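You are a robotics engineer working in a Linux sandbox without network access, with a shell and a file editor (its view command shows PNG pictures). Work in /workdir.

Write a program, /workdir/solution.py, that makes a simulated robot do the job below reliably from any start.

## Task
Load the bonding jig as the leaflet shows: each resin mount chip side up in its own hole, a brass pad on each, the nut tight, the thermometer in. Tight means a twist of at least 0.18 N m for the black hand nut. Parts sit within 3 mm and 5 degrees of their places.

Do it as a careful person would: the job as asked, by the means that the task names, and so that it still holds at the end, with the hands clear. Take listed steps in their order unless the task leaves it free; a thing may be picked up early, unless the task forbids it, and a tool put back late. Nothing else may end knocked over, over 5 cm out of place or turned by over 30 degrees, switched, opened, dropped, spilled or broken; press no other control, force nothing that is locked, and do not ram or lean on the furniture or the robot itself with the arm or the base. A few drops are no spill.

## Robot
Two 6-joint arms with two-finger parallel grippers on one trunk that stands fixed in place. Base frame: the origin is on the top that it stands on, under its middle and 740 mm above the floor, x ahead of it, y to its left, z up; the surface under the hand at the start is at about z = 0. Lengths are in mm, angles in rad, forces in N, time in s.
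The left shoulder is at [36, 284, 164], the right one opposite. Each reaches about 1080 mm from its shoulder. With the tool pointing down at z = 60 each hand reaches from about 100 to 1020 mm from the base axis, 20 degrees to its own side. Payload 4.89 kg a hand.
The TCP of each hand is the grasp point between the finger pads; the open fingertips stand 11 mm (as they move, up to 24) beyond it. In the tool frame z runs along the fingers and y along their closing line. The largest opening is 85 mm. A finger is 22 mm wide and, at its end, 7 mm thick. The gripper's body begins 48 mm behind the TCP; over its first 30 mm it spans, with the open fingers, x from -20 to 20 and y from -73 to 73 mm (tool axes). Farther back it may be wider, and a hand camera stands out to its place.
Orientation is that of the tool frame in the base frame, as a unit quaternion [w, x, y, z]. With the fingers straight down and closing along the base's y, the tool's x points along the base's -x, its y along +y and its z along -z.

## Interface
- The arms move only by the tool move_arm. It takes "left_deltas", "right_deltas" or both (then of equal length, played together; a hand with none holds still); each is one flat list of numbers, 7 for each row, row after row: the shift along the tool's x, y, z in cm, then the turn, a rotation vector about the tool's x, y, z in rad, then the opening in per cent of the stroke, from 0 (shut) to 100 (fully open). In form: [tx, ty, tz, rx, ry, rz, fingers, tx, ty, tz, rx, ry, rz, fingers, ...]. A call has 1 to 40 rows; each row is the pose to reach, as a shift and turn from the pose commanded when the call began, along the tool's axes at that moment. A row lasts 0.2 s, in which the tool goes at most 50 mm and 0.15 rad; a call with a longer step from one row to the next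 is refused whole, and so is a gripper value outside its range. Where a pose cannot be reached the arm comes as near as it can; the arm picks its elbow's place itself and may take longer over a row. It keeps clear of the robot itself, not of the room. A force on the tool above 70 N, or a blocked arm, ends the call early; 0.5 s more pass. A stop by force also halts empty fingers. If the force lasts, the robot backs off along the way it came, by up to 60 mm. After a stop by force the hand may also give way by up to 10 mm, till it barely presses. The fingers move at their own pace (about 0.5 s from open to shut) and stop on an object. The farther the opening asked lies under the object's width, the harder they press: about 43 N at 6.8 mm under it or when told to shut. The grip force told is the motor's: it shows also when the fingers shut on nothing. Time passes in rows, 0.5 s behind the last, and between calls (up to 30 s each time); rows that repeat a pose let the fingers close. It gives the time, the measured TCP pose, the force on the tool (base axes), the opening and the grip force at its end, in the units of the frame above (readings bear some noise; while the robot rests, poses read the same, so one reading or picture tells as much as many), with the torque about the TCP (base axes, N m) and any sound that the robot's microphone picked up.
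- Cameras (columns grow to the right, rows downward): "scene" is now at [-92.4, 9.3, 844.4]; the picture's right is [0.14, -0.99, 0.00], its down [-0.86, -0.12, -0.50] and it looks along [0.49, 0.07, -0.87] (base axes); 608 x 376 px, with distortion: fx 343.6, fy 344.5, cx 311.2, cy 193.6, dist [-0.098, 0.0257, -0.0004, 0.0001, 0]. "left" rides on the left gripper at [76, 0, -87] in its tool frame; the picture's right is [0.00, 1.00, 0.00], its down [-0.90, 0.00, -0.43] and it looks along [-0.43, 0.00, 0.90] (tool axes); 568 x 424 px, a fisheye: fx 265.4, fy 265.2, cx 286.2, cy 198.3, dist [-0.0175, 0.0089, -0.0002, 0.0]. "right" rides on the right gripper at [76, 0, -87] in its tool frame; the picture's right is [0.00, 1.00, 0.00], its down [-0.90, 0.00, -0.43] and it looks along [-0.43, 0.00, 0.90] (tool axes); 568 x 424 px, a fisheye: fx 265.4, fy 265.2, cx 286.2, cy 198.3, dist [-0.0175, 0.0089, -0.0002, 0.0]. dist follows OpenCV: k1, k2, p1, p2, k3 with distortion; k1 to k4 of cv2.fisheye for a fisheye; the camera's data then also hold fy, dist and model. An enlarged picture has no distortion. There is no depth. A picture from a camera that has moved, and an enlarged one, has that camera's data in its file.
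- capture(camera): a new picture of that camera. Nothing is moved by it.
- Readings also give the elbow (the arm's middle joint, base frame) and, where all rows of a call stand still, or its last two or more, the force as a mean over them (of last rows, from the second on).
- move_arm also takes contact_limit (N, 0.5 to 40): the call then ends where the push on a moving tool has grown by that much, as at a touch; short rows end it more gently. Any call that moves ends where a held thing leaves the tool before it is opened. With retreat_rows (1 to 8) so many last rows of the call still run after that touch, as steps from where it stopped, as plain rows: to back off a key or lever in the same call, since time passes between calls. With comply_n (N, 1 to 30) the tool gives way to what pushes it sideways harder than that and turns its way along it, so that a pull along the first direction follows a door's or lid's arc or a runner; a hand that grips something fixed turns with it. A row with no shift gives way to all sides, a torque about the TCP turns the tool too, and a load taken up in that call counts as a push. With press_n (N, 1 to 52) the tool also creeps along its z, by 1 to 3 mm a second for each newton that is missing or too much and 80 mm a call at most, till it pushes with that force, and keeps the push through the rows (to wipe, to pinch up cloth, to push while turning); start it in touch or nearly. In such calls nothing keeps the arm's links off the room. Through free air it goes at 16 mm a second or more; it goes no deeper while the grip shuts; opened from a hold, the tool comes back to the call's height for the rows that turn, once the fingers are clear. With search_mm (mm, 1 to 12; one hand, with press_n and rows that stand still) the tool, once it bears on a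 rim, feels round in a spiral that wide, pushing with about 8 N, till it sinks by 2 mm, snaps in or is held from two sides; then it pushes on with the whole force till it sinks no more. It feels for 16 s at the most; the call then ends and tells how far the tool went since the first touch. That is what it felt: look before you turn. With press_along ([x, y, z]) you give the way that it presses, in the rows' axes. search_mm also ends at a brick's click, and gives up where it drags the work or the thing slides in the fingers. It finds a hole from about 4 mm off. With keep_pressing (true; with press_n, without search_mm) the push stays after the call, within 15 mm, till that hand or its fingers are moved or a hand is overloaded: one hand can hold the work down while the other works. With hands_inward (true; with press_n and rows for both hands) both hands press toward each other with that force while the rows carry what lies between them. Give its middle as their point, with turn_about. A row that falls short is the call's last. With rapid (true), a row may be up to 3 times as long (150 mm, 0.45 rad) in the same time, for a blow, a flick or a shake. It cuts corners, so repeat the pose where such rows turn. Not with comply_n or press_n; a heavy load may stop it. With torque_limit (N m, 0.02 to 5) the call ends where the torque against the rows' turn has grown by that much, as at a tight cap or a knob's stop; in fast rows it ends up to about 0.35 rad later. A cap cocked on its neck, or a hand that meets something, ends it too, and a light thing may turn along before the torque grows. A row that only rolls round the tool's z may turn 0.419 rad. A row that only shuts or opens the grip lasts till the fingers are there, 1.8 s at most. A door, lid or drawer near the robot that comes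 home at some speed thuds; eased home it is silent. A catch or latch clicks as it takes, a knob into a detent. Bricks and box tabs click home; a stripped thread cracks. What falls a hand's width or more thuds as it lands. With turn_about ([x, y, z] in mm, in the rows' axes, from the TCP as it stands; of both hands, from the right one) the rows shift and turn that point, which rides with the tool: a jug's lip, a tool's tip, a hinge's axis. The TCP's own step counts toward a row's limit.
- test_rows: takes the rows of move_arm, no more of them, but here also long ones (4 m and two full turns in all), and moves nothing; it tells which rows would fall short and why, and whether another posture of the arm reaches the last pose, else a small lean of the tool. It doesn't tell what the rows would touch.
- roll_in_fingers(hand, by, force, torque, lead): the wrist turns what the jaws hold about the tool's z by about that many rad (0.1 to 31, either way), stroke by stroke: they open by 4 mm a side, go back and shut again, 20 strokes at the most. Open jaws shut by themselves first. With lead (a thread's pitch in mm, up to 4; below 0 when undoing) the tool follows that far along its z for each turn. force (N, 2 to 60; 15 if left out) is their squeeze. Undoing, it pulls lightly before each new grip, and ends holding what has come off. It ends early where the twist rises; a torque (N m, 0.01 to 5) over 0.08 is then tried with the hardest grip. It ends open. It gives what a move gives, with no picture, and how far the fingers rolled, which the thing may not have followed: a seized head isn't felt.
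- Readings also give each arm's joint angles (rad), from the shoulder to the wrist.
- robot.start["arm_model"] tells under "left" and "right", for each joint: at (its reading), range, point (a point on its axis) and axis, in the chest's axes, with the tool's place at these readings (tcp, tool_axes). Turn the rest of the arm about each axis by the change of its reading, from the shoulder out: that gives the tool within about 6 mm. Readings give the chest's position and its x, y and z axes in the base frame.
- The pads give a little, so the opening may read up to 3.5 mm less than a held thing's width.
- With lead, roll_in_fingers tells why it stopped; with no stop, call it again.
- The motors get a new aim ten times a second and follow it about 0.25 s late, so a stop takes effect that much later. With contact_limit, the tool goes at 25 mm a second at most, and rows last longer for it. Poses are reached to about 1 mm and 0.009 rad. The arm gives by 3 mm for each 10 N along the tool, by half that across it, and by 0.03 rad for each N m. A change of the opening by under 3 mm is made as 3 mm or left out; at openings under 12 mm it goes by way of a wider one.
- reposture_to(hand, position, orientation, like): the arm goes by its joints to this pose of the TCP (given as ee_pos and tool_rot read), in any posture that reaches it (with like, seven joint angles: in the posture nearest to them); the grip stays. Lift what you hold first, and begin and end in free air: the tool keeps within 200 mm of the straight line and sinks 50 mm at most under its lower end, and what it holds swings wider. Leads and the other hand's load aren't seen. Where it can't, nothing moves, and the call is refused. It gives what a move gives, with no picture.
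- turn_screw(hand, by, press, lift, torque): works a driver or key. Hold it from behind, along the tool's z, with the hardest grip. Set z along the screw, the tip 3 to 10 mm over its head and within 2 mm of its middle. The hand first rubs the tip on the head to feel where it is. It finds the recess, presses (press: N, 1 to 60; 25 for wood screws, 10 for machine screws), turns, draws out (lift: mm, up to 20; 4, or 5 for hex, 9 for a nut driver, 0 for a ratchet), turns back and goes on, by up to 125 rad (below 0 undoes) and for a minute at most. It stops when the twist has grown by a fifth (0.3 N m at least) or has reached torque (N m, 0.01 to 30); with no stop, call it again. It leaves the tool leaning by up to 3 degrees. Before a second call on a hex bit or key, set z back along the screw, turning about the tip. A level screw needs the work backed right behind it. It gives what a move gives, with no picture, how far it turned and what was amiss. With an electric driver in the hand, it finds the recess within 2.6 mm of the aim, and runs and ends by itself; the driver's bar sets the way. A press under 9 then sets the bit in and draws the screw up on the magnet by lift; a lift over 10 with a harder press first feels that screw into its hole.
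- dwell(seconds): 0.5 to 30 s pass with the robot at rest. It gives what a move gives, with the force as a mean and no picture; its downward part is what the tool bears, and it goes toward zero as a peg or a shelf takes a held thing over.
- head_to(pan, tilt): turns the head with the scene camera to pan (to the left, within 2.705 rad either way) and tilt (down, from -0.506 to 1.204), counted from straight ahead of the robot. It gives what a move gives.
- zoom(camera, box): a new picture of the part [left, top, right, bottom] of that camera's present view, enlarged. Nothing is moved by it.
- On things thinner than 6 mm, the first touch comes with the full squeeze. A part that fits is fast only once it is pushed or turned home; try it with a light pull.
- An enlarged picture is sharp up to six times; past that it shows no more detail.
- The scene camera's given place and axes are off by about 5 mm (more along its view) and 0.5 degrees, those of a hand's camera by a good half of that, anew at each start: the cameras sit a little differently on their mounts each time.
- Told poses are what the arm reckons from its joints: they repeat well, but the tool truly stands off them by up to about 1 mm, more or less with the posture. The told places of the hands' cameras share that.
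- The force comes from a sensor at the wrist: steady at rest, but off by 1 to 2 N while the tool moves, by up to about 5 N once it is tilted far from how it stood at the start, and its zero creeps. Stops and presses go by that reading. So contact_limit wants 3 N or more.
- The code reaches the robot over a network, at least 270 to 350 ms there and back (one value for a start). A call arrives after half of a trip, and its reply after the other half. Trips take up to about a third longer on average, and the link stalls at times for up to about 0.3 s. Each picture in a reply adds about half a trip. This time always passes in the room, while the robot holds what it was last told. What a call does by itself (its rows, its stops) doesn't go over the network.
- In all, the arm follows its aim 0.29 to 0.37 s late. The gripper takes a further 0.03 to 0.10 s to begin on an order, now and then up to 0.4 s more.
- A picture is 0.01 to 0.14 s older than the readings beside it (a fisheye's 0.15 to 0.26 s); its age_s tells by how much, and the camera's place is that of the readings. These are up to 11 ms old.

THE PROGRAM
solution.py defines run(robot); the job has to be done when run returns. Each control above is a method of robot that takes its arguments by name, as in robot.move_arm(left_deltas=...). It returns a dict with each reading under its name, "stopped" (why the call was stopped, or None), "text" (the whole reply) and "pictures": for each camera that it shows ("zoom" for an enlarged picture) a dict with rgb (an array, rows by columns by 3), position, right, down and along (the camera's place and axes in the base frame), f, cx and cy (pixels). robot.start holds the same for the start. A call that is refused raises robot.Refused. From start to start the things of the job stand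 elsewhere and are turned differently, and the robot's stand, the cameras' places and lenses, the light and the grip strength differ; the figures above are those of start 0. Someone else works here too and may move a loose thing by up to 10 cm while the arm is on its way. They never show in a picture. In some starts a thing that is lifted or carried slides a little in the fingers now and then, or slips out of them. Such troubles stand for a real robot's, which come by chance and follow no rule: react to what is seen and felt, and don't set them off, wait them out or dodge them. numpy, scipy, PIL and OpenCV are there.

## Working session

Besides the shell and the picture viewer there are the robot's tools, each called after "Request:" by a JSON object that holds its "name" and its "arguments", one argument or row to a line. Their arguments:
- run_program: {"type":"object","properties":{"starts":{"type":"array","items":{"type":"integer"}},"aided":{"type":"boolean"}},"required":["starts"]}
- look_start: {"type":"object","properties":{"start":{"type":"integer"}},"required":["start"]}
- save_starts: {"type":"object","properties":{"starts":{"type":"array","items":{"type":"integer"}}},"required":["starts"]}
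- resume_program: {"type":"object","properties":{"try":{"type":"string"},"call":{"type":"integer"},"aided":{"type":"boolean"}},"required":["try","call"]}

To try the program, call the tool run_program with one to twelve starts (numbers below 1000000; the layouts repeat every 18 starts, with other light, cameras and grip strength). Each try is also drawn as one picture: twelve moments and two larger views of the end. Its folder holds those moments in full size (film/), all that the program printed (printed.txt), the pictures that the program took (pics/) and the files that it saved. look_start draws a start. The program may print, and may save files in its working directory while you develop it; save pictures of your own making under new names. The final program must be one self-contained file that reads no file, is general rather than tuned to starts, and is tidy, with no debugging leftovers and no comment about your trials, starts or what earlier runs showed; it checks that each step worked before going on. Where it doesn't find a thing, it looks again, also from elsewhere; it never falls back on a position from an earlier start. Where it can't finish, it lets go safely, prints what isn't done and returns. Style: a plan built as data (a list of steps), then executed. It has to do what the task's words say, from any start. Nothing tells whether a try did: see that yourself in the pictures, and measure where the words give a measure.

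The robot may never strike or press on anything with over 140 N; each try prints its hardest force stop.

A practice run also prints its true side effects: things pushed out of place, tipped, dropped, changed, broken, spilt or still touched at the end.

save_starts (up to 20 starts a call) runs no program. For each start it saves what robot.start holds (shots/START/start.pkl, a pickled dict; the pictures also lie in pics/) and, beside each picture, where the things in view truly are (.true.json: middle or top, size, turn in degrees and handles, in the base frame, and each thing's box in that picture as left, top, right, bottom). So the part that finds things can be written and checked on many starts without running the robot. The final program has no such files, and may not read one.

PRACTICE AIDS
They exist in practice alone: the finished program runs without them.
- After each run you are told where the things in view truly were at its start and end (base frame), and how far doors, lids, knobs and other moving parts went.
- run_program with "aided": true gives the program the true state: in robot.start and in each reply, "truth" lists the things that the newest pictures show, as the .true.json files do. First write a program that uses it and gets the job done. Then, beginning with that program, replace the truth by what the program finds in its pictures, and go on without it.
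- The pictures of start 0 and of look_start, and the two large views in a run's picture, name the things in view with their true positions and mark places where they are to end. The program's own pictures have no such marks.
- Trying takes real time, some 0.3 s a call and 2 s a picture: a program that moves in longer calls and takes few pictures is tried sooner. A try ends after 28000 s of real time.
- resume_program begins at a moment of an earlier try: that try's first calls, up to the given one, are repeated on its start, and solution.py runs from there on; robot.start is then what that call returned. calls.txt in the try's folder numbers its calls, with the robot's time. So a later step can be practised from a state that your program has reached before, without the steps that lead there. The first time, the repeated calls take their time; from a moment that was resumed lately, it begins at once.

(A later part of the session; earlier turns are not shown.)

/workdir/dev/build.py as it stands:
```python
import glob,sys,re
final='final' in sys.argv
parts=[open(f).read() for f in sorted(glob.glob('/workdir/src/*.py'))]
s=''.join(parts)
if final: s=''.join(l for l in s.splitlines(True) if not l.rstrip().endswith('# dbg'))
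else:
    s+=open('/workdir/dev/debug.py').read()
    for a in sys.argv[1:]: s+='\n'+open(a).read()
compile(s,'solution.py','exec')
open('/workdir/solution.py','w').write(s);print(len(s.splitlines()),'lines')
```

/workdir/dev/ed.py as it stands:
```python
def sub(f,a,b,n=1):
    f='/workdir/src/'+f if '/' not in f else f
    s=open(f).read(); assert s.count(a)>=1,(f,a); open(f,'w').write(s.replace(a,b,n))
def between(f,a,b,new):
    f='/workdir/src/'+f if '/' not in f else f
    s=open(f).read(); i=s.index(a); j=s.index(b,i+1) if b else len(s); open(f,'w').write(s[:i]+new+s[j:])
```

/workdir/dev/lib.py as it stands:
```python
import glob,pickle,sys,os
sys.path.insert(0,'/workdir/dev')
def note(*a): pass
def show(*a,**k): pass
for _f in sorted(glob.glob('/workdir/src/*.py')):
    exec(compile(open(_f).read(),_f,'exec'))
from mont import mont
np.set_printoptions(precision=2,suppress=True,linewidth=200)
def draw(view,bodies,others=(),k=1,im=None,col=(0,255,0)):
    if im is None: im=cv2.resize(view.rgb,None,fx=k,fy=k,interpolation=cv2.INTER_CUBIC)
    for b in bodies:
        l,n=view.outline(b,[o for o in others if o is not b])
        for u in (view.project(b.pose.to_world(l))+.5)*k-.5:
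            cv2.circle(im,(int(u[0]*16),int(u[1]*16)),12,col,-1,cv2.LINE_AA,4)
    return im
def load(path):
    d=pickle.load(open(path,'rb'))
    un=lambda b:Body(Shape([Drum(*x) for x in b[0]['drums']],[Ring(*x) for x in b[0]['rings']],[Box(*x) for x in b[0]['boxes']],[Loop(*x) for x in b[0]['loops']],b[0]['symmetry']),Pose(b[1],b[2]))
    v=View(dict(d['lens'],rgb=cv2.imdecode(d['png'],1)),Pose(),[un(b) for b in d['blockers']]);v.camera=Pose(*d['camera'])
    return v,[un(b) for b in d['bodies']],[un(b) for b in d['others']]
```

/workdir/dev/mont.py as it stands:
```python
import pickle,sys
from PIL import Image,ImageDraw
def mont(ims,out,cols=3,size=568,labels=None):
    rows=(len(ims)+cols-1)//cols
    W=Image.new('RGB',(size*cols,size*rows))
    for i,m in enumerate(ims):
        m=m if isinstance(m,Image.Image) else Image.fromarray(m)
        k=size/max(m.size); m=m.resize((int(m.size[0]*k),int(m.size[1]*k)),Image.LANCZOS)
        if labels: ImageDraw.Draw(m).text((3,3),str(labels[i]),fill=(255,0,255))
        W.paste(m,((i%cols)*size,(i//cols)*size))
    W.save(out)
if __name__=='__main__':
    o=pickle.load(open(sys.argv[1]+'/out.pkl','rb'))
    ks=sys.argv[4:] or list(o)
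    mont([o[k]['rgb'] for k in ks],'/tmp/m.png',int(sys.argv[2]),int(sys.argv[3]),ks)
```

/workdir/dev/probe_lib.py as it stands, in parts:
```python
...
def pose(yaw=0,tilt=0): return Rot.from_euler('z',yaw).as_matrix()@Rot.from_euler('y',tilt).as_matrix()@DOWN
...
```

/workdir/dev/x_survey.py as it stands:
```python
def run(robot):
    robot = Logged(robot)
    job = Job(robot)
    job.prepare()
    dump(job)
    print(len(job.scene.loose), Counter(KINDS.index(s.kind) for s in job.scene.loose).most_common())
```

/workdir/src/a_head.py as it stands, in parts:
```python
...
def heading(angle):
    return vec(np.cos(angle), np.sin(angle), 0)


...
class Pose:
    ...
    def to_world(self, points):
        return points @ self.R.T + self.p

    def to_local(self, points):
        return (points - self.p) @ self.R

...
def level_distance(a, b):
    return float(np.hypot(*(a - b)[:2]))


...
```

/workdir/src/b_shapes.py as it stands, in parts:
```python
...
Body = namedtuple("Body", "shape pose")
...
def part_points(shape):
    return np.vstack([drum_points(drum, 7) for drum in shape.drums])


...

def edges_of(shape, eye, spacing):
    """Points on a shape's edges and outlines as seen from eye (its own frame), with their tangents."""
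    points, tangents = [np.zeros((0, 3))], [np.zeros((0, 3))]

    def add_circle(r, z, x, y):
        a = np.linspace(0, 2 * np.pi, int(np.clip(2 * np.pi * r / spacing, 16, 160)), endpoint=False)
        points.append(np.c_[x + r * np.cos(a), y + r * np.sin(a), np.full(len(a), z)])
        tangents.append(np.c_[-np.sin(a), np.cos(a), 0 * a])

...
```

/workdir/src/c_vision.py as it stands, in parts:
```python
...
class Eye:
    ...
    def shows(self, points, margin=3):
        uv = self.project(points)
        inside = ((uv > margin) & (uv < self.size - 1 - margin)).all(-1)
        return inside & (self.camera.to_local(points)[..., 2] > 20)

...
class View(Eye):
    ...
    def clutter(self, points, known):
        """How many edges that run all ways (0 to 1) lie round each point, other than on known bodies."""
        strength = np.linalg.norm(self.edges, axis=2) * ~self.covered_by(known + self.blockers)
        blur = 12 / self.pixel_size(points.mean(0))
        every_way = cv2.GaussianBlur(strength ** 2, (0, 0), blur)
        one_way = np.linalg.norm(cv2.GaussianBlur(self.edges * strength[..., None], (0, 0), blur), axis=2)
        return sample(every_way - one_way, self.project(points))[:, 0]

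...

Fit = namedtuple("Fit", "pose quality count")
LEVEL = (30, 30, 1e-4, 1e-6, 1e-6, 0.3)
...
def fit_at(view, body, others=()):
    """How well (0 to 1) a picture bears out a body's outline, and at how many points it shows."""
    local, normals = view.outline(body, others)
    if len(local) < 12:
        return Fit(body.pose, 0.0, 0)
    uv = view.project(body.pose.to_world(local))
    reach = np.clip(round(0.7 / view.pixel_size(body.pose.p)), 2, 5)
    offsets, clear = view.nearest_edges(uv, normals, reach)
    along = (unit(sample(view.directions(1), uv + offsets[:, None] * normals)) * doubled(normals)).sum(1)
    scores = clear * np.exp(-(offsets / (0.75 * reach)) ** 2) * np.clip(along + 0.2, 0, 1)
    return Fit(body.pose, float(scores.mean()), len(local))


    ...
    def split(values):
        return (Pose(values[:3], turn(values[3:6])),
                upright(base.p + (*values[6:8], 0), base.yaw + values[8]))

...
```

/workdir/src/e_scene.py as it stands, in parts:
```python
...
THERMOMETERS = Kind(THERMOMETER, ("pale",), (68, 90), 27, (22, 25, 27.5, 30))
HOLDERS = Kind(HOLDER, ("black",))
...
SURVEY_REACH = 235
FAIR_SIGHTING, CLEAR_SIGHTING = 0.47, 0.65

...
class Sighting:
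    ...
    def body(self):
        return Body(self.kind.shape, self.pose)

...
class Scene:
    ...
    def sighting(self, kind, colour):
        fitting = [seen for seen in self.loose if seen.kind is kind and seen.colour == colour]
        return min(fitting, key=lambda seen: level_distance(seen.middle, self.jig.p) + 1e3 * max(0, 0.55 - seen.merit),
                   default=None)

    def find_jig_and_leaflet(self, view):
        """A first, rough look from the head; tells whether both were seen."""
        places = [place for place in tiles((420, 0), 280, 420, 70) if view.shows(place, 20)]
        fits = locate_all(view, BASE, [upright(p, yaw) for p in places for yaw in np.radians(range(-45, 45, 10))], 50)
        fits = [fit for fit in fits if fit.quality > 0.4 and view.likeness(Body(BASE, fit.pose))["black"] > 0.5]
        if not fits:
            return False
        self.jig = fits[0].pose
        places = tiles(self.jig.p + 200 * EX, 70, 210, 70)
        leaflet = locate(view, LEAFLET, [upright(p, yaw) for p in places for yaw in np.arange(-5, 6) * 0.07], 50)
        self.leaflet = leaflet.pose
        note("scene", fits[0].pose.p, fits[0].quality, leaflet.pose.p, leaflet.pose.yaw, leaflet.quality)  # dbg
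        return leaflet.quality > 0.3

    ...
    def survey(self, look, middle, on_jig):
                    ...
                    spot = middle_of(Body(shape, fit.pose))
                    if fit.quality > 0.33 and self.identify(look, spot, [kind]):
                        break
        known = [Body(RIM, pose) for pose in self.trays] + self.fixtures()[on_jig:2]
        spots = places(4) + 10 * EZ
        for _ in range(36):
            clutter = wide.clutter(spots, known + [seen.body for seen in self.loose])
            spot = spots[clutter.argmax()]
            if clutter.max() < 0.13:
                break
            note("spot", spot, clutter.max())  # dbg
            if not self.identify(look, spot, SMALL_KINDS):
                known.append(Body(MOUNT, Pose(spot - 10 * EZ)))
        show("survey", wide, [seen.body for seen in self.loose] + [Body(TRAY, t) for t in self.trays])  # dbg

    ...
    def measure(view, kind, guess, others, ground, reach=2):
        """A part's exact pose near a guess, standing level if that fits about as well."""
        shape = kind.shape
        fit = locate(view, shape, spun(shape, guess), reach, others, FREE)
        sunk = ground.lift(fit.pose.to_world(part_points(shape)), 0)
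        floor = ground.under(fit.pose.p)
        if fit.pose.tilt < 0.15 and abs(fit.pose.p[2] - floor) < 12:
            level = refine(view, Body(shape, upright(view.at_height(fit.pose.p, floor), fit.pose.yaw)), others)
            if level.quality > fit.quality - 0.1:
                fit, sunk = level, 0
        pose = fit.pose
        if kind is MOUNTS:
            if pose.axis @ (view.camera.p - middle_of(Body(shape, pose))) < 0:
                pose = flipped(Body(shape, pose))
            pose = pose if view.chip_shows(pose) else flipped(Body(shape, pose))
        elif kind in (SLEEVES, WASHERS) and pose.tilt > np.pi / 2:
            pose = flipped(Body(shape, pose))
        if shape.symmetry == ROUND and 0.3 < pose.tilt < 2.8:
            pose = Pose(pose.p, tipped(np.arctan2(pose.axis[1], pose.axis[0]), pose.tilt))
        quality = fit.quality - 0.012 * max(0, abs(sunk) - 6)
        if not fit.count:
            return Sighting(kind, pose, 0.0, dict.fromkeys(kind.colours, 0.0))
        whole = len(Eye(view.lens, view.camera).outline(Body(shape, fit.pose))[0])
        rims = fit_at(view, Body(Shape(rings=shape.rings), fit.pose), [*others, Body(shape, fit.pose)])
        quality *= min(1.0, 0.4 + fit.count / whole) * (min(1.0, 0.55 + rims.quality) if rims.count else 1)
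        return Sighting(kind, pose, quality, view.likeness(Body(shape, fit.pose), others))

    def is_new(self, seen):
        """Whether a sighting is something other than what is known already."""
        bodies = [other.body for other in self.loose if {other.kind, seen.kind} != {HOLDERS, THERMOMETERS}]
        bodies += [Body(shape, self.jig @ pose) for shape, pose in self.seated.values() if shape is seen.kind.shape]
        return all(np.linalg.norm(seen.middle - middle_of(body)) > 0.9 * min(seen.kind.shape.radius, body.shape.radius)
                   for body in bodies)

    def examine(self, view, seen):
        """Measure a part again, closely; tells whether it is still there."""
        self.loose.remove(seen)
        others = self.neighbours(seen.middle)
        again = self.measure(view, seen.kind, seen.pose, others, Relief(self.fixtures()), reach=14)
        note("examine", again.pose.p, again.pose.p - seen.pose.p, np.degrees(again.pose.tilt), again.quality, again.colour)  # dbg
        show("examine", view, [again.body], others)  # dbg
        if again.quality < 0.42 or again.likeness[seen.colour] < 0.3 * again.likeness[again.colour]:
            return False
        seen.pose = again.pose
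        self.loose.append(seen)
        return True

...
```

View /tmp/m.png

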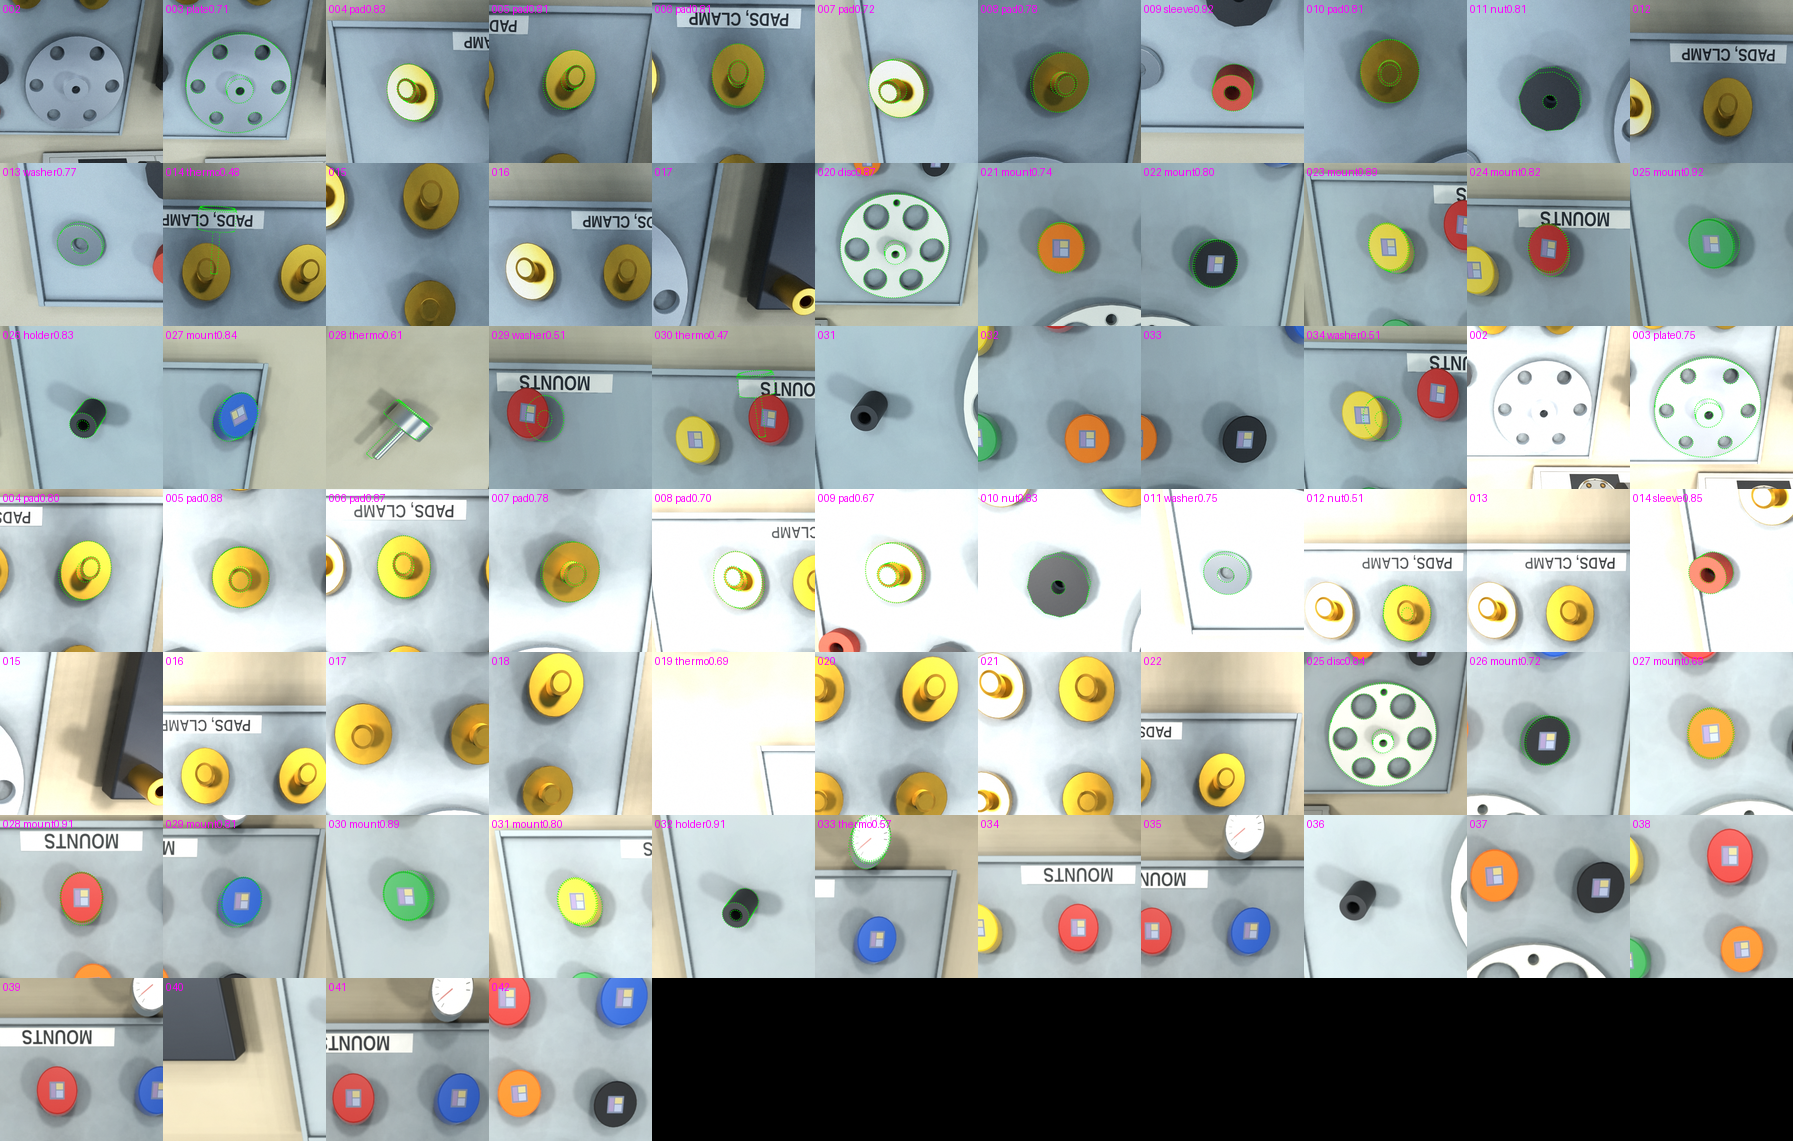

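```bash
cd /workdir; python - <<'E'
import sys; sys.path.insert(0,'dev')
from ed import *
between('e_scene.py','    def is_new(','    def examine(','''    def is_new(self, seen):
        """Whether a sighting takes up room of its own, apart from the parts that are known already."""
        bodies = [other.body for other in self.loose if {other.kind, seen.kind} != {HOLDERS, THERMOMETERS}]
        bodies += [Body(shape, self.jig @ pose) for shape, pose in self.seated.values() if shape is seen.kind.shape]
        points = seen.pose.to_world(part_points(seen.kind.shape))
        return all(within(body, points).mean() < 0.12 for body in bodies)

''')
sub('b_shapes.py','''def edges_of(''','''def within(body, points):
    """Which points lie in or on a part."""
    x, y, z = body.pose.to_local(points).T
    return np.any([(np.hypot(x, y) < drum.r) & (z > drum.lo - 3) & (z < drum.hi + 3) for drum in body.shape.drums], 0)


def edges_of(''')
sub('e_scene.py',"""        quality *= min(1.0, 0.4 + fit.count / whole) * (min(1.0, 0.55 + rims.quality) if rims.count else 1)
""","""        shown = fit.count / whole * view.shows(pose.to_world(part_points(shape))).mean()
        quality *= min(1.0, 0.4 + shown) * (min(1.0, 0.55 + rims.quality) if rims.count else 1)
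""")
sub('e_scene.py',"FAIR_SIGHTING, CLEAR_SIGHTING = 0.47, 0.65","FAIR_SIGHTING, CLEAR_SIGHTING = 0.5, 0.65")
between('e_scene.py','        return min(fitting, key','    def find_jig_and','''        return min(fitting, default=None,
                   key=lambda seen: level_distance(seen.middle, self.jig.p) - 5e3 * min(seen.merit, CLEAR_SIGHTING))

''')
sub('e_scene.py',"if clutter.max() < 0.13:","if clutter.max() < 0.15:")
E
python dev/t_ident.py 013_start9 013_start13 > /tmp/o.txt; grep -v ' + ' /tmp/o.txt | cut -c6- | awk '{print $2,$5}' | paste - - - - - - ; echo; grep ' + ' /tmp/o.txt | awk '{print $2,$5}' | grep -E '0\.[4-9].$' | paste - - - - - -; python dev/build.py dev/x_survey.py
```

```text
003 plate/0/0.71	004 pad/0/0.83	005 pad/0/0.81	006 pad/0/0.81	007 pad/0/0.72	008 pad/0/0.78
009 sleeve/0/0.92	010 pad/0/0.81	011 nut/0/0.81	013 washer/0/0.77	016 thermo/74/0.53	020 disc/0/0.87
021 mount/0/0.74	022 mount/0/0.80	023 mount/0/0.89	024 mount/0/0.82	025 mount/0/0.92	026 holder/0/0.83
027 mount/0/0.84	028 thermo/90/0.61	003 plate/0/0.75	004 pad/0/0.80	005 pad/0/0.88	006 pad/0/0.87
007 pad/0/0.78	008 pad/0/0.70	009 pad/0/0.67	010 nut/0/0.83	011 washer/0/0.75	014 sleeve/0/0.85
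025 disc/0/0.84	026 mount/0/0.72	027 mount/0/0.69	028 mount/0/0.91	029 mount/0/0.81	030 mount/0/0.89
031 mount/0/0.80	032 holder/1/0.91	033 thermo/0/0.57			

014 thermo/72/0.48	030 thermo/70/0.47	012 thermo/69/0.41	013 thermo/69/0.43	034 thermo/68/0.40	038 thermo/5/0.43
039 thermo/69/0.41					
1736 lines
```

```bash
cd /workdir; python - <<'E'
import sys; sys.path.insert(0,'dev')
from ed import *
sub('c_vision.py','Fit = namedtuple("Fit", "pose quality count")','Fit = namedtuple("Fit", "pose quality count weakest", defaults=(0.0, 0, 0.0))')
sub('c_vision.py','Fit(body.pose, 0.0, 0)','Fit(body.pose)',2)
sub('c_vision.py','''"""How well (0 to 1) a picture bears out a body's outline, and at how many points it shows."""''','''"""How well (0 to 1) a picture bears out a body's outline: in all, and in its weakest direction."""''')
sub('c_vision.py',"    return Fit(body.pose, float(scores.mean()), len(local))\n","""    facing = (normals @ np.array([heading(k * np.pi / 6)[:2] for k in range(6)]).T) ** 4
    return Fit(body.pose, float(scores.mean()), len(local), float((scores @ facing / (facing.sum(0) + 1)).min()))
""")
sub('e_scene.py',"quality = fit.quality - 0.012","quality = min(fit.quality, fit.weakest + 0.15) - 0.012")
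E
python dev/t_ident.py 013_start9 013_start13 > /tmp/o.txt; grep -v ' + ' /tmp/o.txt | cut -c6- | awk '{print $2,$5}' | paste - - - - - - ; echo; grep ' + ' /tmp/o.txt | awk '{print $2,$5}' | grep -E '0\.[4-9].$' | paste - - - - - -; python dev/build.py dev/x_survey.py
```

```text
003 plate/0/0.71	004 pad/0/0.83	005 pad/0/0.81	006 pad/0/0.81	007 pad/0/0.72	008 pad/0/0.78
009 sleeve/0/0.92	010 pad/0/0.81	011 nut/0/0.81	013 washer/0/0.77	020 disc/0/0.87	021 mount/0/0.74
022 mount/0/0.80	023 mount/0/0.89	024 mount/0/0.82	025 mount/0/0.92	026 holder/0/0.82	027 mount/0/0.84
028 thermo/90/0.57	003 plate/0/0.75	004 pad/0/0.80	005 pad/0/0.88	006 pad/0/0.87	007 pad/0/0.78
008 pad/0/0.70	009 pad/0/0.67	010 nut/0/0.83	011 washer/0/0.75	014 sleeve/0/0.85	025 disc/0/0.84
026 mount/0/0.72	027 mount/0/0.69	028 mount/0/0.91	029 mount/0/0.81	030 mount/0/0.89	031 mount/0/0.80
032 holder/1/0.91	033 thermo/0/0.57				

038 thermo/5/0.43					
1737 lines
```

```bash
cd /workdir; sed -i 's/FAIR_SIGHTING, CLEAR_SIGHTING = 0.5, 0.65/FAIR_SIGHTING, CLEAR_SIGHTING = 0.47, 0.65/' src/e_scene.py; python dev/build.py
```

```text
1730 lines
```

Request:
{"name": "run_program", "arguments": {
  "starts": [2,6]
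}}

```text
start 2: the program ran to its end; ended at 855 s after 376 calls; force stops 0; side effects: none; picture: runs/014_start2/film.png
truly, at the start (base frame, mm): bonding jig base middle [340.0, 20.0, 58.0], turned -90.0 degrees; white locating disc middle [410.0, 320.0, 21.0], turned -90.0 degrees; red resin mount middle [242.0, 285.0, 18.0], turned -90.0 degrees; black resin mount middle [304.0, 360.0, 18.0], turned -90.0 degrees; yellow resin mount middle [242.0, 210.0, 18.0], turned -90.0 degrees; green resin mount middle [305.0, 210.0, 18.0], turned -90.0 degrees; orange resin mount middle [305.0, 285.0, 18.0], turned -90.0 degrees; blue resin mount middle [252.0, 353.0, 18.0], turned 28.0 degrees; brass pressure pad middle [304.0, -155.0, 23.0], turned -90.0 degrees; brass pressure pad middle [304.0, -230.0, 23.0], turned -90.0 degrees; brass pressure pad middle [304.0, -305.0, 23.0], turned -90.0 degrees; brass pressure pad middle [236.0, -155.0, 23.0], turned -90.0 degrees; brass pressure pad middle [236.0, -230.0, 23.0], turned -90.0 degrees; brass pressure pad middle [236.0, -305.0, 23.0], turned -90.0 degrees; pressure plate middle [415.0, -168.0, 19.0], turned -90.0 degrees; red buffer sleeve middle [439.0, -285.0, 16.0], turned -146.0 degrees
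truly, at the end (base frame, mm): bonding jig base middle [340.0, 20.0, 58.0], turned -90.0 degrees; white locating disc middle [339.0, 20.0, 34.0], turned -90.0 degrees; red resin mount middle [339.0, -29.0, 31.0], turned 176.0 degrees; black resin mount middle [380.0, -5.0, 31.0], turned -123.0 degrees; yellow resin mount middle [381.0, 43.0, 31.0], turned -74.0 degrees; green resin mount middle [340.0, 68.0, 31.0], turned -117.0 degrees; orange resin mount middle [298.0, 44.0, 31.0], turned -85.0 degrees; blue resin mount middle [297.0, -4.0, 31.0], turned -16.0 degrees; brass pressure pad middle [297.0, -4.0, 52.0], turned -89.0 degrees; brass pressure pad middle [339.0, 67.0, 52.0], turned -59.0 degrees; brass pressure pad middle [380.0, -5.0, 52.0], turned -91.0 degrees; brass pressure pad middle [297.0, 44.0, 52.0], turned -90.0 degrees; brass pressure pad middle [381.0, 43.0, 52.0], turned -90.0 degrees; brass pressure pad middle [339.0, -29.0, 52.0], turned -74.0 degrees; pressure plate middle [339.0, 19.0, 61.0], turned -90.0 degrees; red buffer sleeve middle [339.0, 19.0, 80.0], turned -146.0 degrees
The jig is loaded.

start 6: the program ran to its end; ended at 655 s after 309 calls; force stops 0; side effects: none; picture: runs/014_start6/film.png
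truly, at the start (base frame, mm): bonding jig base middle [340.0, 20.0, 58.0], turned -90.0 degrees; white locating disc middle [405.0, 305.0, 21.0], turned -90.0 degrees; red resin mount middle [237.0, 270.0, 18.0], turned -90.0 degrees; black resin mount middle [288.0, 347.0, 18.0], turned -79.0 degrees; yellow resin mount middle [237.0, 195.0, 18.0], turned -90.0 degrees; green resin mount middle [300.0, 195.0, 18.0], turned -90.0 degrees; orange resin mount middle [300.0, 270.0, 18.0], turned -90.0 degrees; blue resin mount middle [237.0, 345.0, 18.0], turned -90.0 degrees; brass pressure pad middle [304.0, -155.0, 23.0], turned -90.0 degrees; brass pressure pad middle [304.0, -230.0, 23.0], turned -90.0 degrees; brass pressure pad middle [293.0, -291.0, 23.0], turned 20.0 degrees; brass pressure pad middle [236.0, -155.0, 23.0], turned -90.0 degrees; brass pressure pad middle [254.0, -224.0, 23.0], turned -90.0 degrees; brass pressure pad middle [227.0, -334.0, 23.0], turned 179.0 degrees; pressure plate middle [415.0, -168.0, 19.0], turned -90.0 degrees; red buffer sleeve middle [455.0, -275.0, 16.0], turned -90.0 degrees
truly, at the end (base frame, mm): bonding jig base middle [340.0, 20.0, 58.0], turned -90.0 degrees; white locating disc middle [340.0, 19.0, 34.0], turned -91.0 degrees; red resin mount middle [281.0, 180.0, 18.0], turned 56.0 degrees; black resin mount middle [381.0, -5.0, 31.0], turned -123.0 degrees; yellow resin mount middle [382.0, 43.0, 31.0], turned -89.0 degrees; green resin mount middle [340.0, 68.0, 31.0], turned -120.0 degrees; orange resin mount middle [298.0, 44.0, 31.0], turned -88.0 degrees; blue resin mount middle [298.0, -4.0, 31.0], turned -132.0 degrees; brass pressure pad middle [304.0, -155.0, 23.0], turned -90.0 degrees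; brass pressure pad middle [304.0, -230.0, 23.0], turned -90.0 degrees; brass pressure pad middle [293.0, -291.0, 23.0], turned 20.0 degrees; brass pressure pad middle [236.0, -155.0, 23.0], turned -90.0 degrees; brass pressure pad middle [254.0, -224.0, 23.0], turned -90.0 degrees; brass pressure pad middle [227.0, -334.0, 23.0], turned 179.0 degrees; pressure plate middle [415.0, -168.0, 19.0], turned -90.0 degrees; red buffer sleeve middle [455.0, -275.0, 16.0], turned -90.0 degrees
While trying to place the red mount: it sits badly in the fingers
Not done: place the red mount; place the pad on the blue mount; place the pad on the orange mount; place the pad on the green mount; place the pad on the yellow mount; place the pad on the black mount; place the pad on the red mount; place the pressure plate; place the buffer sleeve; place the washer; place the hand nut; tighten the hand nut; place the thermometer
```

```bash
cd /workdir; grep -v ' pic \|identify\| spot \| chip ' runs/014_start6/log.txt | awk '$1>=195' | cut -c1-200 | tail -70
```

```text
 221  409.7  886 survey [339.20,-27,0] ((3 brass [293,-290,8] 0 0.770) (3 brass [226,-334,5] 1 0.860) (4 red [455,-275,8] 0 0.910) (6 black [372,-311,8] 0 0.800) (5 pale [445,-333,8] 0 0.750) (1 pale 
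 223  489.8  895 transfer left cost 0.423 rank 0 lean 0.000 0.000 roll (0.336 123.173) (0.406 79.895)
 225  495.4  902 examine [340.48,179.11,8.00] [-0.49,-1.40,-0.00] 0.000 0.815 red
 226  495.4  905 transfer left cost 0.125 rank 0 lean 0.000 0.000 roll (0.352 123.716) (0.406 79.895)
 230  505.0  912 grip 29.600 [-0.18,0.29,-0.20] [-0.80,0.50,0.90]
 234  514.1  924 == place the red mount
 235  514.1  927 transfer left cost 0.123 rank 0 lean 0.002 0.000 roll (0.403 79.956) (0.338 122.914)
 237  517.4  929 examine [280.50,180.05,8.00] [0.06,0.35,-0.20] 0.000 0.805 red
 238  517.4  933 transfer left cost 0.123 rank 0 lean 0.000 0.000 roll (0.407 80.099) (0.338 122.914)
 242  527.0  941 grip 29.600 [0.30,0.35,-0.20] [0,-0.20,0.70]
 246  536.3  955 == place the red mount
 247  536.3  957 transfer left cost 0.123 rank 0 lean 0.004 0.000 roll (0.341 124.213) (0.406 79.895)
 249  539.5  960 examine [340.02,179.44,8.00] [0.04,0.14,-0.00] 0.000 0.817 red
 250  539.5  963 transfer left cost 0.123 rank 0 lean 0.000 0.000 roll (0.343 123.141) (0.406 79.895)
 254  549.0  970 grip 29.600 [0.18,-0.24,-0.00] [-0.60,0.70,1.20]
 258  558.2  982 == place the red mount
 259  558.2  985 transfer left cost 0.123 rank 0 lean 0.002 0.000 roll (0.411 79.691) (0.338 122.914)
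 261  561.5  988 examine [279.45,180.00,8.00] [-0.63,0.40,0.00] 0.000 0.823 red
 262  561.5  991 transfer left cost 0.124 rank 0 lean 0.000 0.000 roll (0.421 79.440) (0.338 122.914)
 266  571.2  998 grip 29.600 [0.05,-1.00,-0.30] [-0.60,0.60,-0.10]
 270  580.5 1009 == place the red mount
 271  580.5 1011 transfer left cost 0.123 rank 0 lean 0.003 0.000 roll (0.342 122.054) (0.406 79.895)
 273  583.7 1014 examine [339.71,179.58,8.00] [-0.21,-0.11,-0.10] 0.000 0.826 red
 274  583.7 1017 transfer left cost 0.124 rank 0 lean 0.000 0.000 roll (0.354 122.820) (0.406 79.895)
 278  593.2 1025 grip 29.600 [0.09,0.22,-0.10] [-0.40,0.30,0.80]
 282  602.4 1037 == place the red mount
 283  602.4 1040 transfer left cost 0.124 rank 0 lean 0.004 0.000 roll (0.415 79.634) (0.338 122.914)
 285  605.6 1043 examine [280.43,179.67,8.00] [-0.10,0.27,0.10] 0.000 0.825 red
 286  605.6 1046 transfer left cost 0.125 rank 0 lean 0.000 0.000 roll (0.421 80.331) (0.338 122.914)
 290  615.2 1054 grip 29.300 [0.57,0.03,0.10] [-0.40,0.50,0.60]
 294  624.4 1066 == place the red mount
 295  624.4 1068 transfer left cost 0.123 rank 0 lean 0.003 0.000 roll (0.338 123.788) (0.406 79.895)
 297  627.6 1071 examine [339.70,179.31,8.00] [0.22,-0.16,-0.40] 0.000 0.829 red
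 298  627.6 1074 transfer left cost 0.124 rank 0 lean 0.000 0.000 roll (0.347 122.988) (0.406 79.895)
 302  637.1 1081 grip 29.300 [0.20,0.09,0.40] [-0.40,0.50,0.60]
 309  655.2 1102 finished
```

View /workdir/runs/014_start2/film.png

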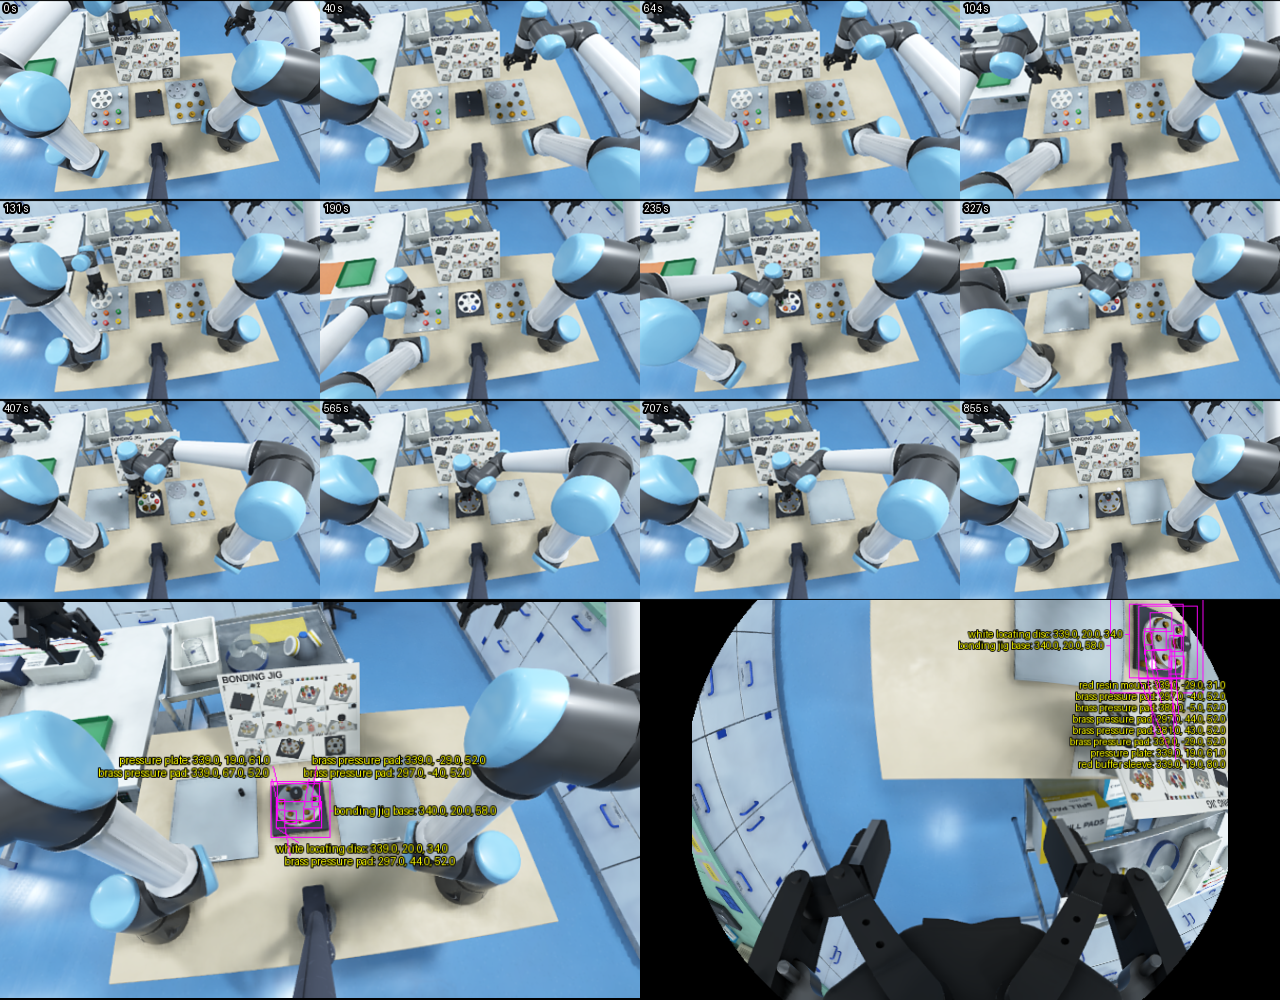

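```bash
cd /workdir; grep -v ' pic \|identify\| spot \| chip ' runs/014_start6/log.txt | awk '$1>=150 && $1<=222' | cut -c1-170 | tail -32; grep ' survey ' runs/014_start6/log.txt | tail -1 | cut -c150-; grep -c identify runs/014_start6/log.txt; echo; grep -E 'load|lowered|searched|TROUBLE|roll |confirm|SOUND|STOPPED' runs/014_start2/log.txt | grep -v ' pic \|transfer' | cut -c17-120
```

```text
 153  310.4  479 grip 29.600 [0.63,0.40,1.50] [0.10,0.20,0.70]
 155  316.8  491 jig [339.52,19.95,-0.06] -0.003 [-0.53,0.24,0] 0.839 208
 155  316.8  491 guide [-0.47,0.18,0.00] 0.709 359
 156  316.8  493 load [-0.23,0.16,0.39] [-0.03,-0.44,-0.00] 0.804 265 29.600
 159  325.2  511 lowered True [-0.03,0.13,1.77] [-0.20,0.10,1.70] entry 9.254
 162  328.8  521 confirm [-0.59,0.19,-0.05] 0.401 0.781 213
 162  328.8  521 == place the red mount
 163  328.8  522 transfer left cost 0.932 rank 0 lean 0.227 0.200 roll (-1.104 54.106) (2.258 144.486)
 165  334.4  528 examine [234.97,267.17,4.38] [1.00,-1.70,-0.69] 7.074 0.705 red
 166  334.4  529 transfer left cost 0.881 rank 0 lean 0.212 0.200 roll (-1.089 50.989) (2.258 144.486)
 170  343.1  538 grip 30.800 [-0.12,-0.03,0.30] [0,0.70,0.80]
 172  352.1  553 jig [339.71,19.79,0.10] -0.007 [1.64,-0.40,0] 0.766 236
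 172  352.1  553 guide [-0.48,-0.01,0.00] 0.651 283
 173  352.1  555 load [0.61,0.40,-1.64] [-1.73,0.22,-0.98] 0.593 268 30.800
 176  360.0  570 lowered True [0.59,0.14,5.60] [0,-0.40,1.10] entry 9.182
 177  377.7  688    SEARCH None 365] | right_elbow: [67.0, -415.0, 588.8] | left joints allow a turn about the tool's z of: [5.236, -0.698] | the left tool went since the
 177  377.7  688 searched [-0.21,-2.96,5.30] [0,5,9.20]
 179  380.2  699 jig [339.78,19.61,0.07] -0.008 [1.63,-0.38,0] 0.741 240
 179  380.2  699 guide [-0.38,-0.76,0.00] 0.626 275
 180  380.2  701 load [1.76,0.10,-2.21] [0.74,6.87,0.21] 0.670 267 29.600
 180  380.2  701 TROUBLE it sits badly in the fingers [339.20,-27,160.60]
 180  380.2  701 == place the red mount
 186  398.1  726 jig [339.39,19.68,-0.05] -0.003 [-0.35,0.34,0] 0.810 300
 221  409.7  886 survey [339.20,-27,0] ((3 brass [293,-290,8] 0 0.770) (3 brass [226,-334,5] 1 0.860) (4 red [455,-275,8] 0 0.910) (6 black [372,-311,8] 0 0.800) (5 pale 
,8] 0 0.800) (5 pale [445,-333,8] 0 0.750) (1 pale [414,-168,8] 0 0.700) (3 brass [235,-155,5] 1 0.840) (2 black [376,-7,49] 14 0.660) (3 brass [303,-154,8] 0 0.800) (3 brass [253,-225,5] 1 0.830) (3 brass [303,-231,5] 1 0.820) (2 orange [301,41,45] 15 0.730) (2 yellow [377,39,50] 18 0.600) (2 green [338,63,49] 16 0.710) (2 blue [300,-6,49] 12 0.750) (7 pale [406,182,8] 0 0.620) (2 red [341,181,8] 0 0.720) (2 black [335,-28,48] 164 0.720) (2 black [256,84,36] 94 0.540) (8 black [403,177,0] 6 0.540))
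130

 load [0.40,0.20,-0.36] [-0.04,-0.31,-0.03] 0.907 246 25.900
 lowered True [-0.32,-0.43,0.37] [1,-0.70,-2.60] entry 94.820
 confirm [-0.02,-0.55,0.54] 0.141 0.924 273
 load [-0.22,0.36,0.20] [-0.00,-0.57,-0.00] 0.819 263 30.100
 lowered True [-0.80,0.29,3.10] [0.30,0.80,0.60] entry 8.924
 confirm [-0.11,-0.71,-0.02] 0.360 0.922 214
 load [-0.74,0.27,0.14] [-0.25,-0.65,-0.00] 0.849 267 29.700
 lowered True [-0.35,0.08,3.67] [0.30,0,1.20] entry 9.312
 confirm [0.73,0.30,-0.09] 0.157 0.957 213
 load [-0.10,0.30,0.62] [-0.04,-0.71,-0.00] 0.845 267 29.700
 lowered True [0.02,-0.20,3.08] [-0.10,0.30,0.60] entry 9.195
 confirm [0.62,0.38,0.02] 0.086 0.960 217
 load [0.33,0.18,0.76] [-0.05,-0.54,-0.00] 0.819 267 29.700
 lowered True [0.50,0.21,2.63] [0.20,-0.30,0.70] entry 9.477
 confirm [0.79,-0.57,-0.30] 0.379 0.782 214
 load [-0.76,0.52,0.54] [-0.12,-0.76,-0.00] 0.778 267 29.700
 lowered True [0.20,-0.27,2.86] [-0.40,0.20,0.90] entry 9.307
 confirm [-0.76,-0.37,-0.05] 0.324 0.813 215
 load [0.60,-0.09,0.69] [0.12,-0.37,0.07] 0.796 262 29.700
 lowered True [-0.62,0.01,3.33] [-0.20,0.90,1.20] entry 9.268
 confirm [-1.08,-0.86,-0.08] 0.315 0.901 213
 load [-0.45,-0.56,0.65] [-0.27,0.70,0.01] 0.837 226 14.000
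 lowered True [0.30,0.39,-0.37] [-0.40,0.90,0.10] entry 3.062
 confirm [-0.57,0.11,-0.59] 0.897 0.885 304
 load [-0.42,-0.39,0.05] [-0.65,0.23,0.00] 0.811 230 14.000
 lowered True [0.44,0.35,0.04] [-1,0.80,1] entry 3.088
 confirm [-0.40,0.14,-0.33] 0.716 0.870 304
 load [0.00,-0.73,1.61] [-0.18,1.18,0.02] 0.795 223 14.000
 lowered True [0.61,0.49,-1.49] [-0.60,0.50,1.10] entry 3.209
 confirm [-0.01,-0.27,-0.66] 0.713 0.853 304
 load [-0.24,-0.72,0.23] [-0.34,0.78,0.04] 0.823 221 14.000
 lowered True [0.70,0.65,-0.22] [-0.70,0.20,0.90] entry 3.197
 confirm [-0.05,0.11,0.06] 0.627 0.813 303
 load [-0.16,-1.06,0.53] [0.20,0.86,-0.01] 0.818 225 14.000
 lowered True [0.22,-0.14,-0.30] [-0.70,0.20,1.70] entry 3.240
 confirm [-1.07,-0.28,0.34] 0.542 0.878 307
 load [0.62,-0.37,0.11] [-0.26,0.34,-0.15] 0.785 239 13.600
 lowered True [0.25,-0.17,-0.25] [-1.10,1,1.30] entry 2.945
 confirm [-0.64,-0.28,0.61] 0.327 0.863 288
 load [-0.22,-0.86,-0.12] [0.12,0.08,-0.01] 0.802 250 30.100
 lowered True [-0.02,0.06,0.14] [-1.10,0.30,-1.90] entry 66.137
 confirm [-0.10,-0.34,-0.25] 0.294 0.763 304
 load [-0.76,-0.57,1.11] [0.02,-0.20,-0.00] 0.830 197 24.100
 lowered True [0.31,0.87,-2.07] [-0.70,0.90,1.40] entry 44.049
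 confirm [-0.20,0.21,-0.34] 0.858 0.878 136
 load [-0.50,-0.87,1.31] [-0.08,-2.05,-0.01] 0.890 184 28.000
 lowered True [0.56,0.52,-1.26] [-0.30,0.80,0.90] entry 28.251
 confirm [-0.45,-0.53,0.69] 4.240 0.807 175
 load [-0.16,-0.92,-0.62] [0.05,0.10,-0.76] 0.790 167 36.400
 lowered True [-0.20,0.27,0.12] [-0.70,0.50,0.80] entry 15.105
 confirm [-0.38,0.39,-0.16] 0.004 0.839 184
 roll [339.70,20.10,117.70] 55.600 [-0.50,0.80,0] 18.151 7
 roll [340.20,20.20,114.20] 56.300 [-0.20,0.40,-0.40] 15.708 6
    STOPPED roll_in_fingers the twist at the wrist rose to the torque asked for
 roll [339.60,19.90,113.60] 56.000 [-0.30,0.70,-0.40] 5.149 4
 confirm [-0.27,-0.48,-0.21] 0.039 0.927 173
 load [0.38,-0.40,-1.69] [0.44,0.03,0.01] 0.822 327 26.900
 lowered True [0.23,0.37,-0.53] [-0.20,0.40,0.60] entry 25.471
 confirm [-0.02,0.58,-0.33] 0.286 0.940 317
```

```bash
cd /workdir; grep ' pic ' runs/014_start6/log.txt | awk '$1>=165 && $1<=188 {print $5}' | tr '\n' ' '; grep ' survey ' runs/014_start6/log.txt | head -2 | cut -c17-900; python - <<'E'
import sys; sys.path.insert(0,'dev')
from mont import mont
import glob,cv2,re
run='runs/014_start6/'
L=[l.split() for l in open(run+'log.txt') if ' pic ' in l]
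fs=[l[4] for l in L if 165<=int(l[0])<=180 or 'survey' in l[4]]
mont([cv2.imread(run+f+'.jpg')[...,::-1].copy() for f in fs],'/tmp/m.png',4,450,fs)
E
```

```text
dbg/064_examine dbg/065_jig dbg/066_load dbg/067_jig dbg/068_load dbg/069_jig  survey [339.13,-234.82,0] ((1 pale [415,-168,8] 0 0.730) (3 brass [236,-154,8] 0 0.770) (3 brass [293,-290,8] 0 0.770) (3 brass [226,-334,5] 1 0.860) (3 brass [304,-154,8] 0 0.850) (4 red [455,-275,8] 0 0.910) (3 brass [304,-229,8] 0 0.770) (3 brass [254,-223,8] 0 0.770) (6 black [372,-311,8] 0 0.800) (5 pale [445,-333,8] 0 0.750))
 survey [339.48,274.81,0] ((1 pale [415,-168,8] 0 0.730) (3 brass [236,-154,8] 0 0.770) (3 brass [293,-290,8] 0 0.770) (3 brass [226,-334,5] 1 0.860) (3 brass [304,-154,8] 0 0.850) (4 red [455,-275,8] 0 0.910) (3 brass [304,-229,8] 0 0.770) (3 brass [254,-223,8] 0 0.770) (6 black [372,-311,8] 0 0.800) (5 pale [445,-333,8] 0 0.750) (0 pale [405,305,8] 0 0.730) (2 orange [300,270,8] 0 0.700) (2 black [288,347,8] 0 0.760) (2 red [234,269,5] 8 0.960) (2 green [300,195,8] 0 0.900) (2 yellow [237,195,8] 0 0.700) (2 blue [237,345,8] 0 0.780) (7 pale [405,179,8] 0 0.770))
```

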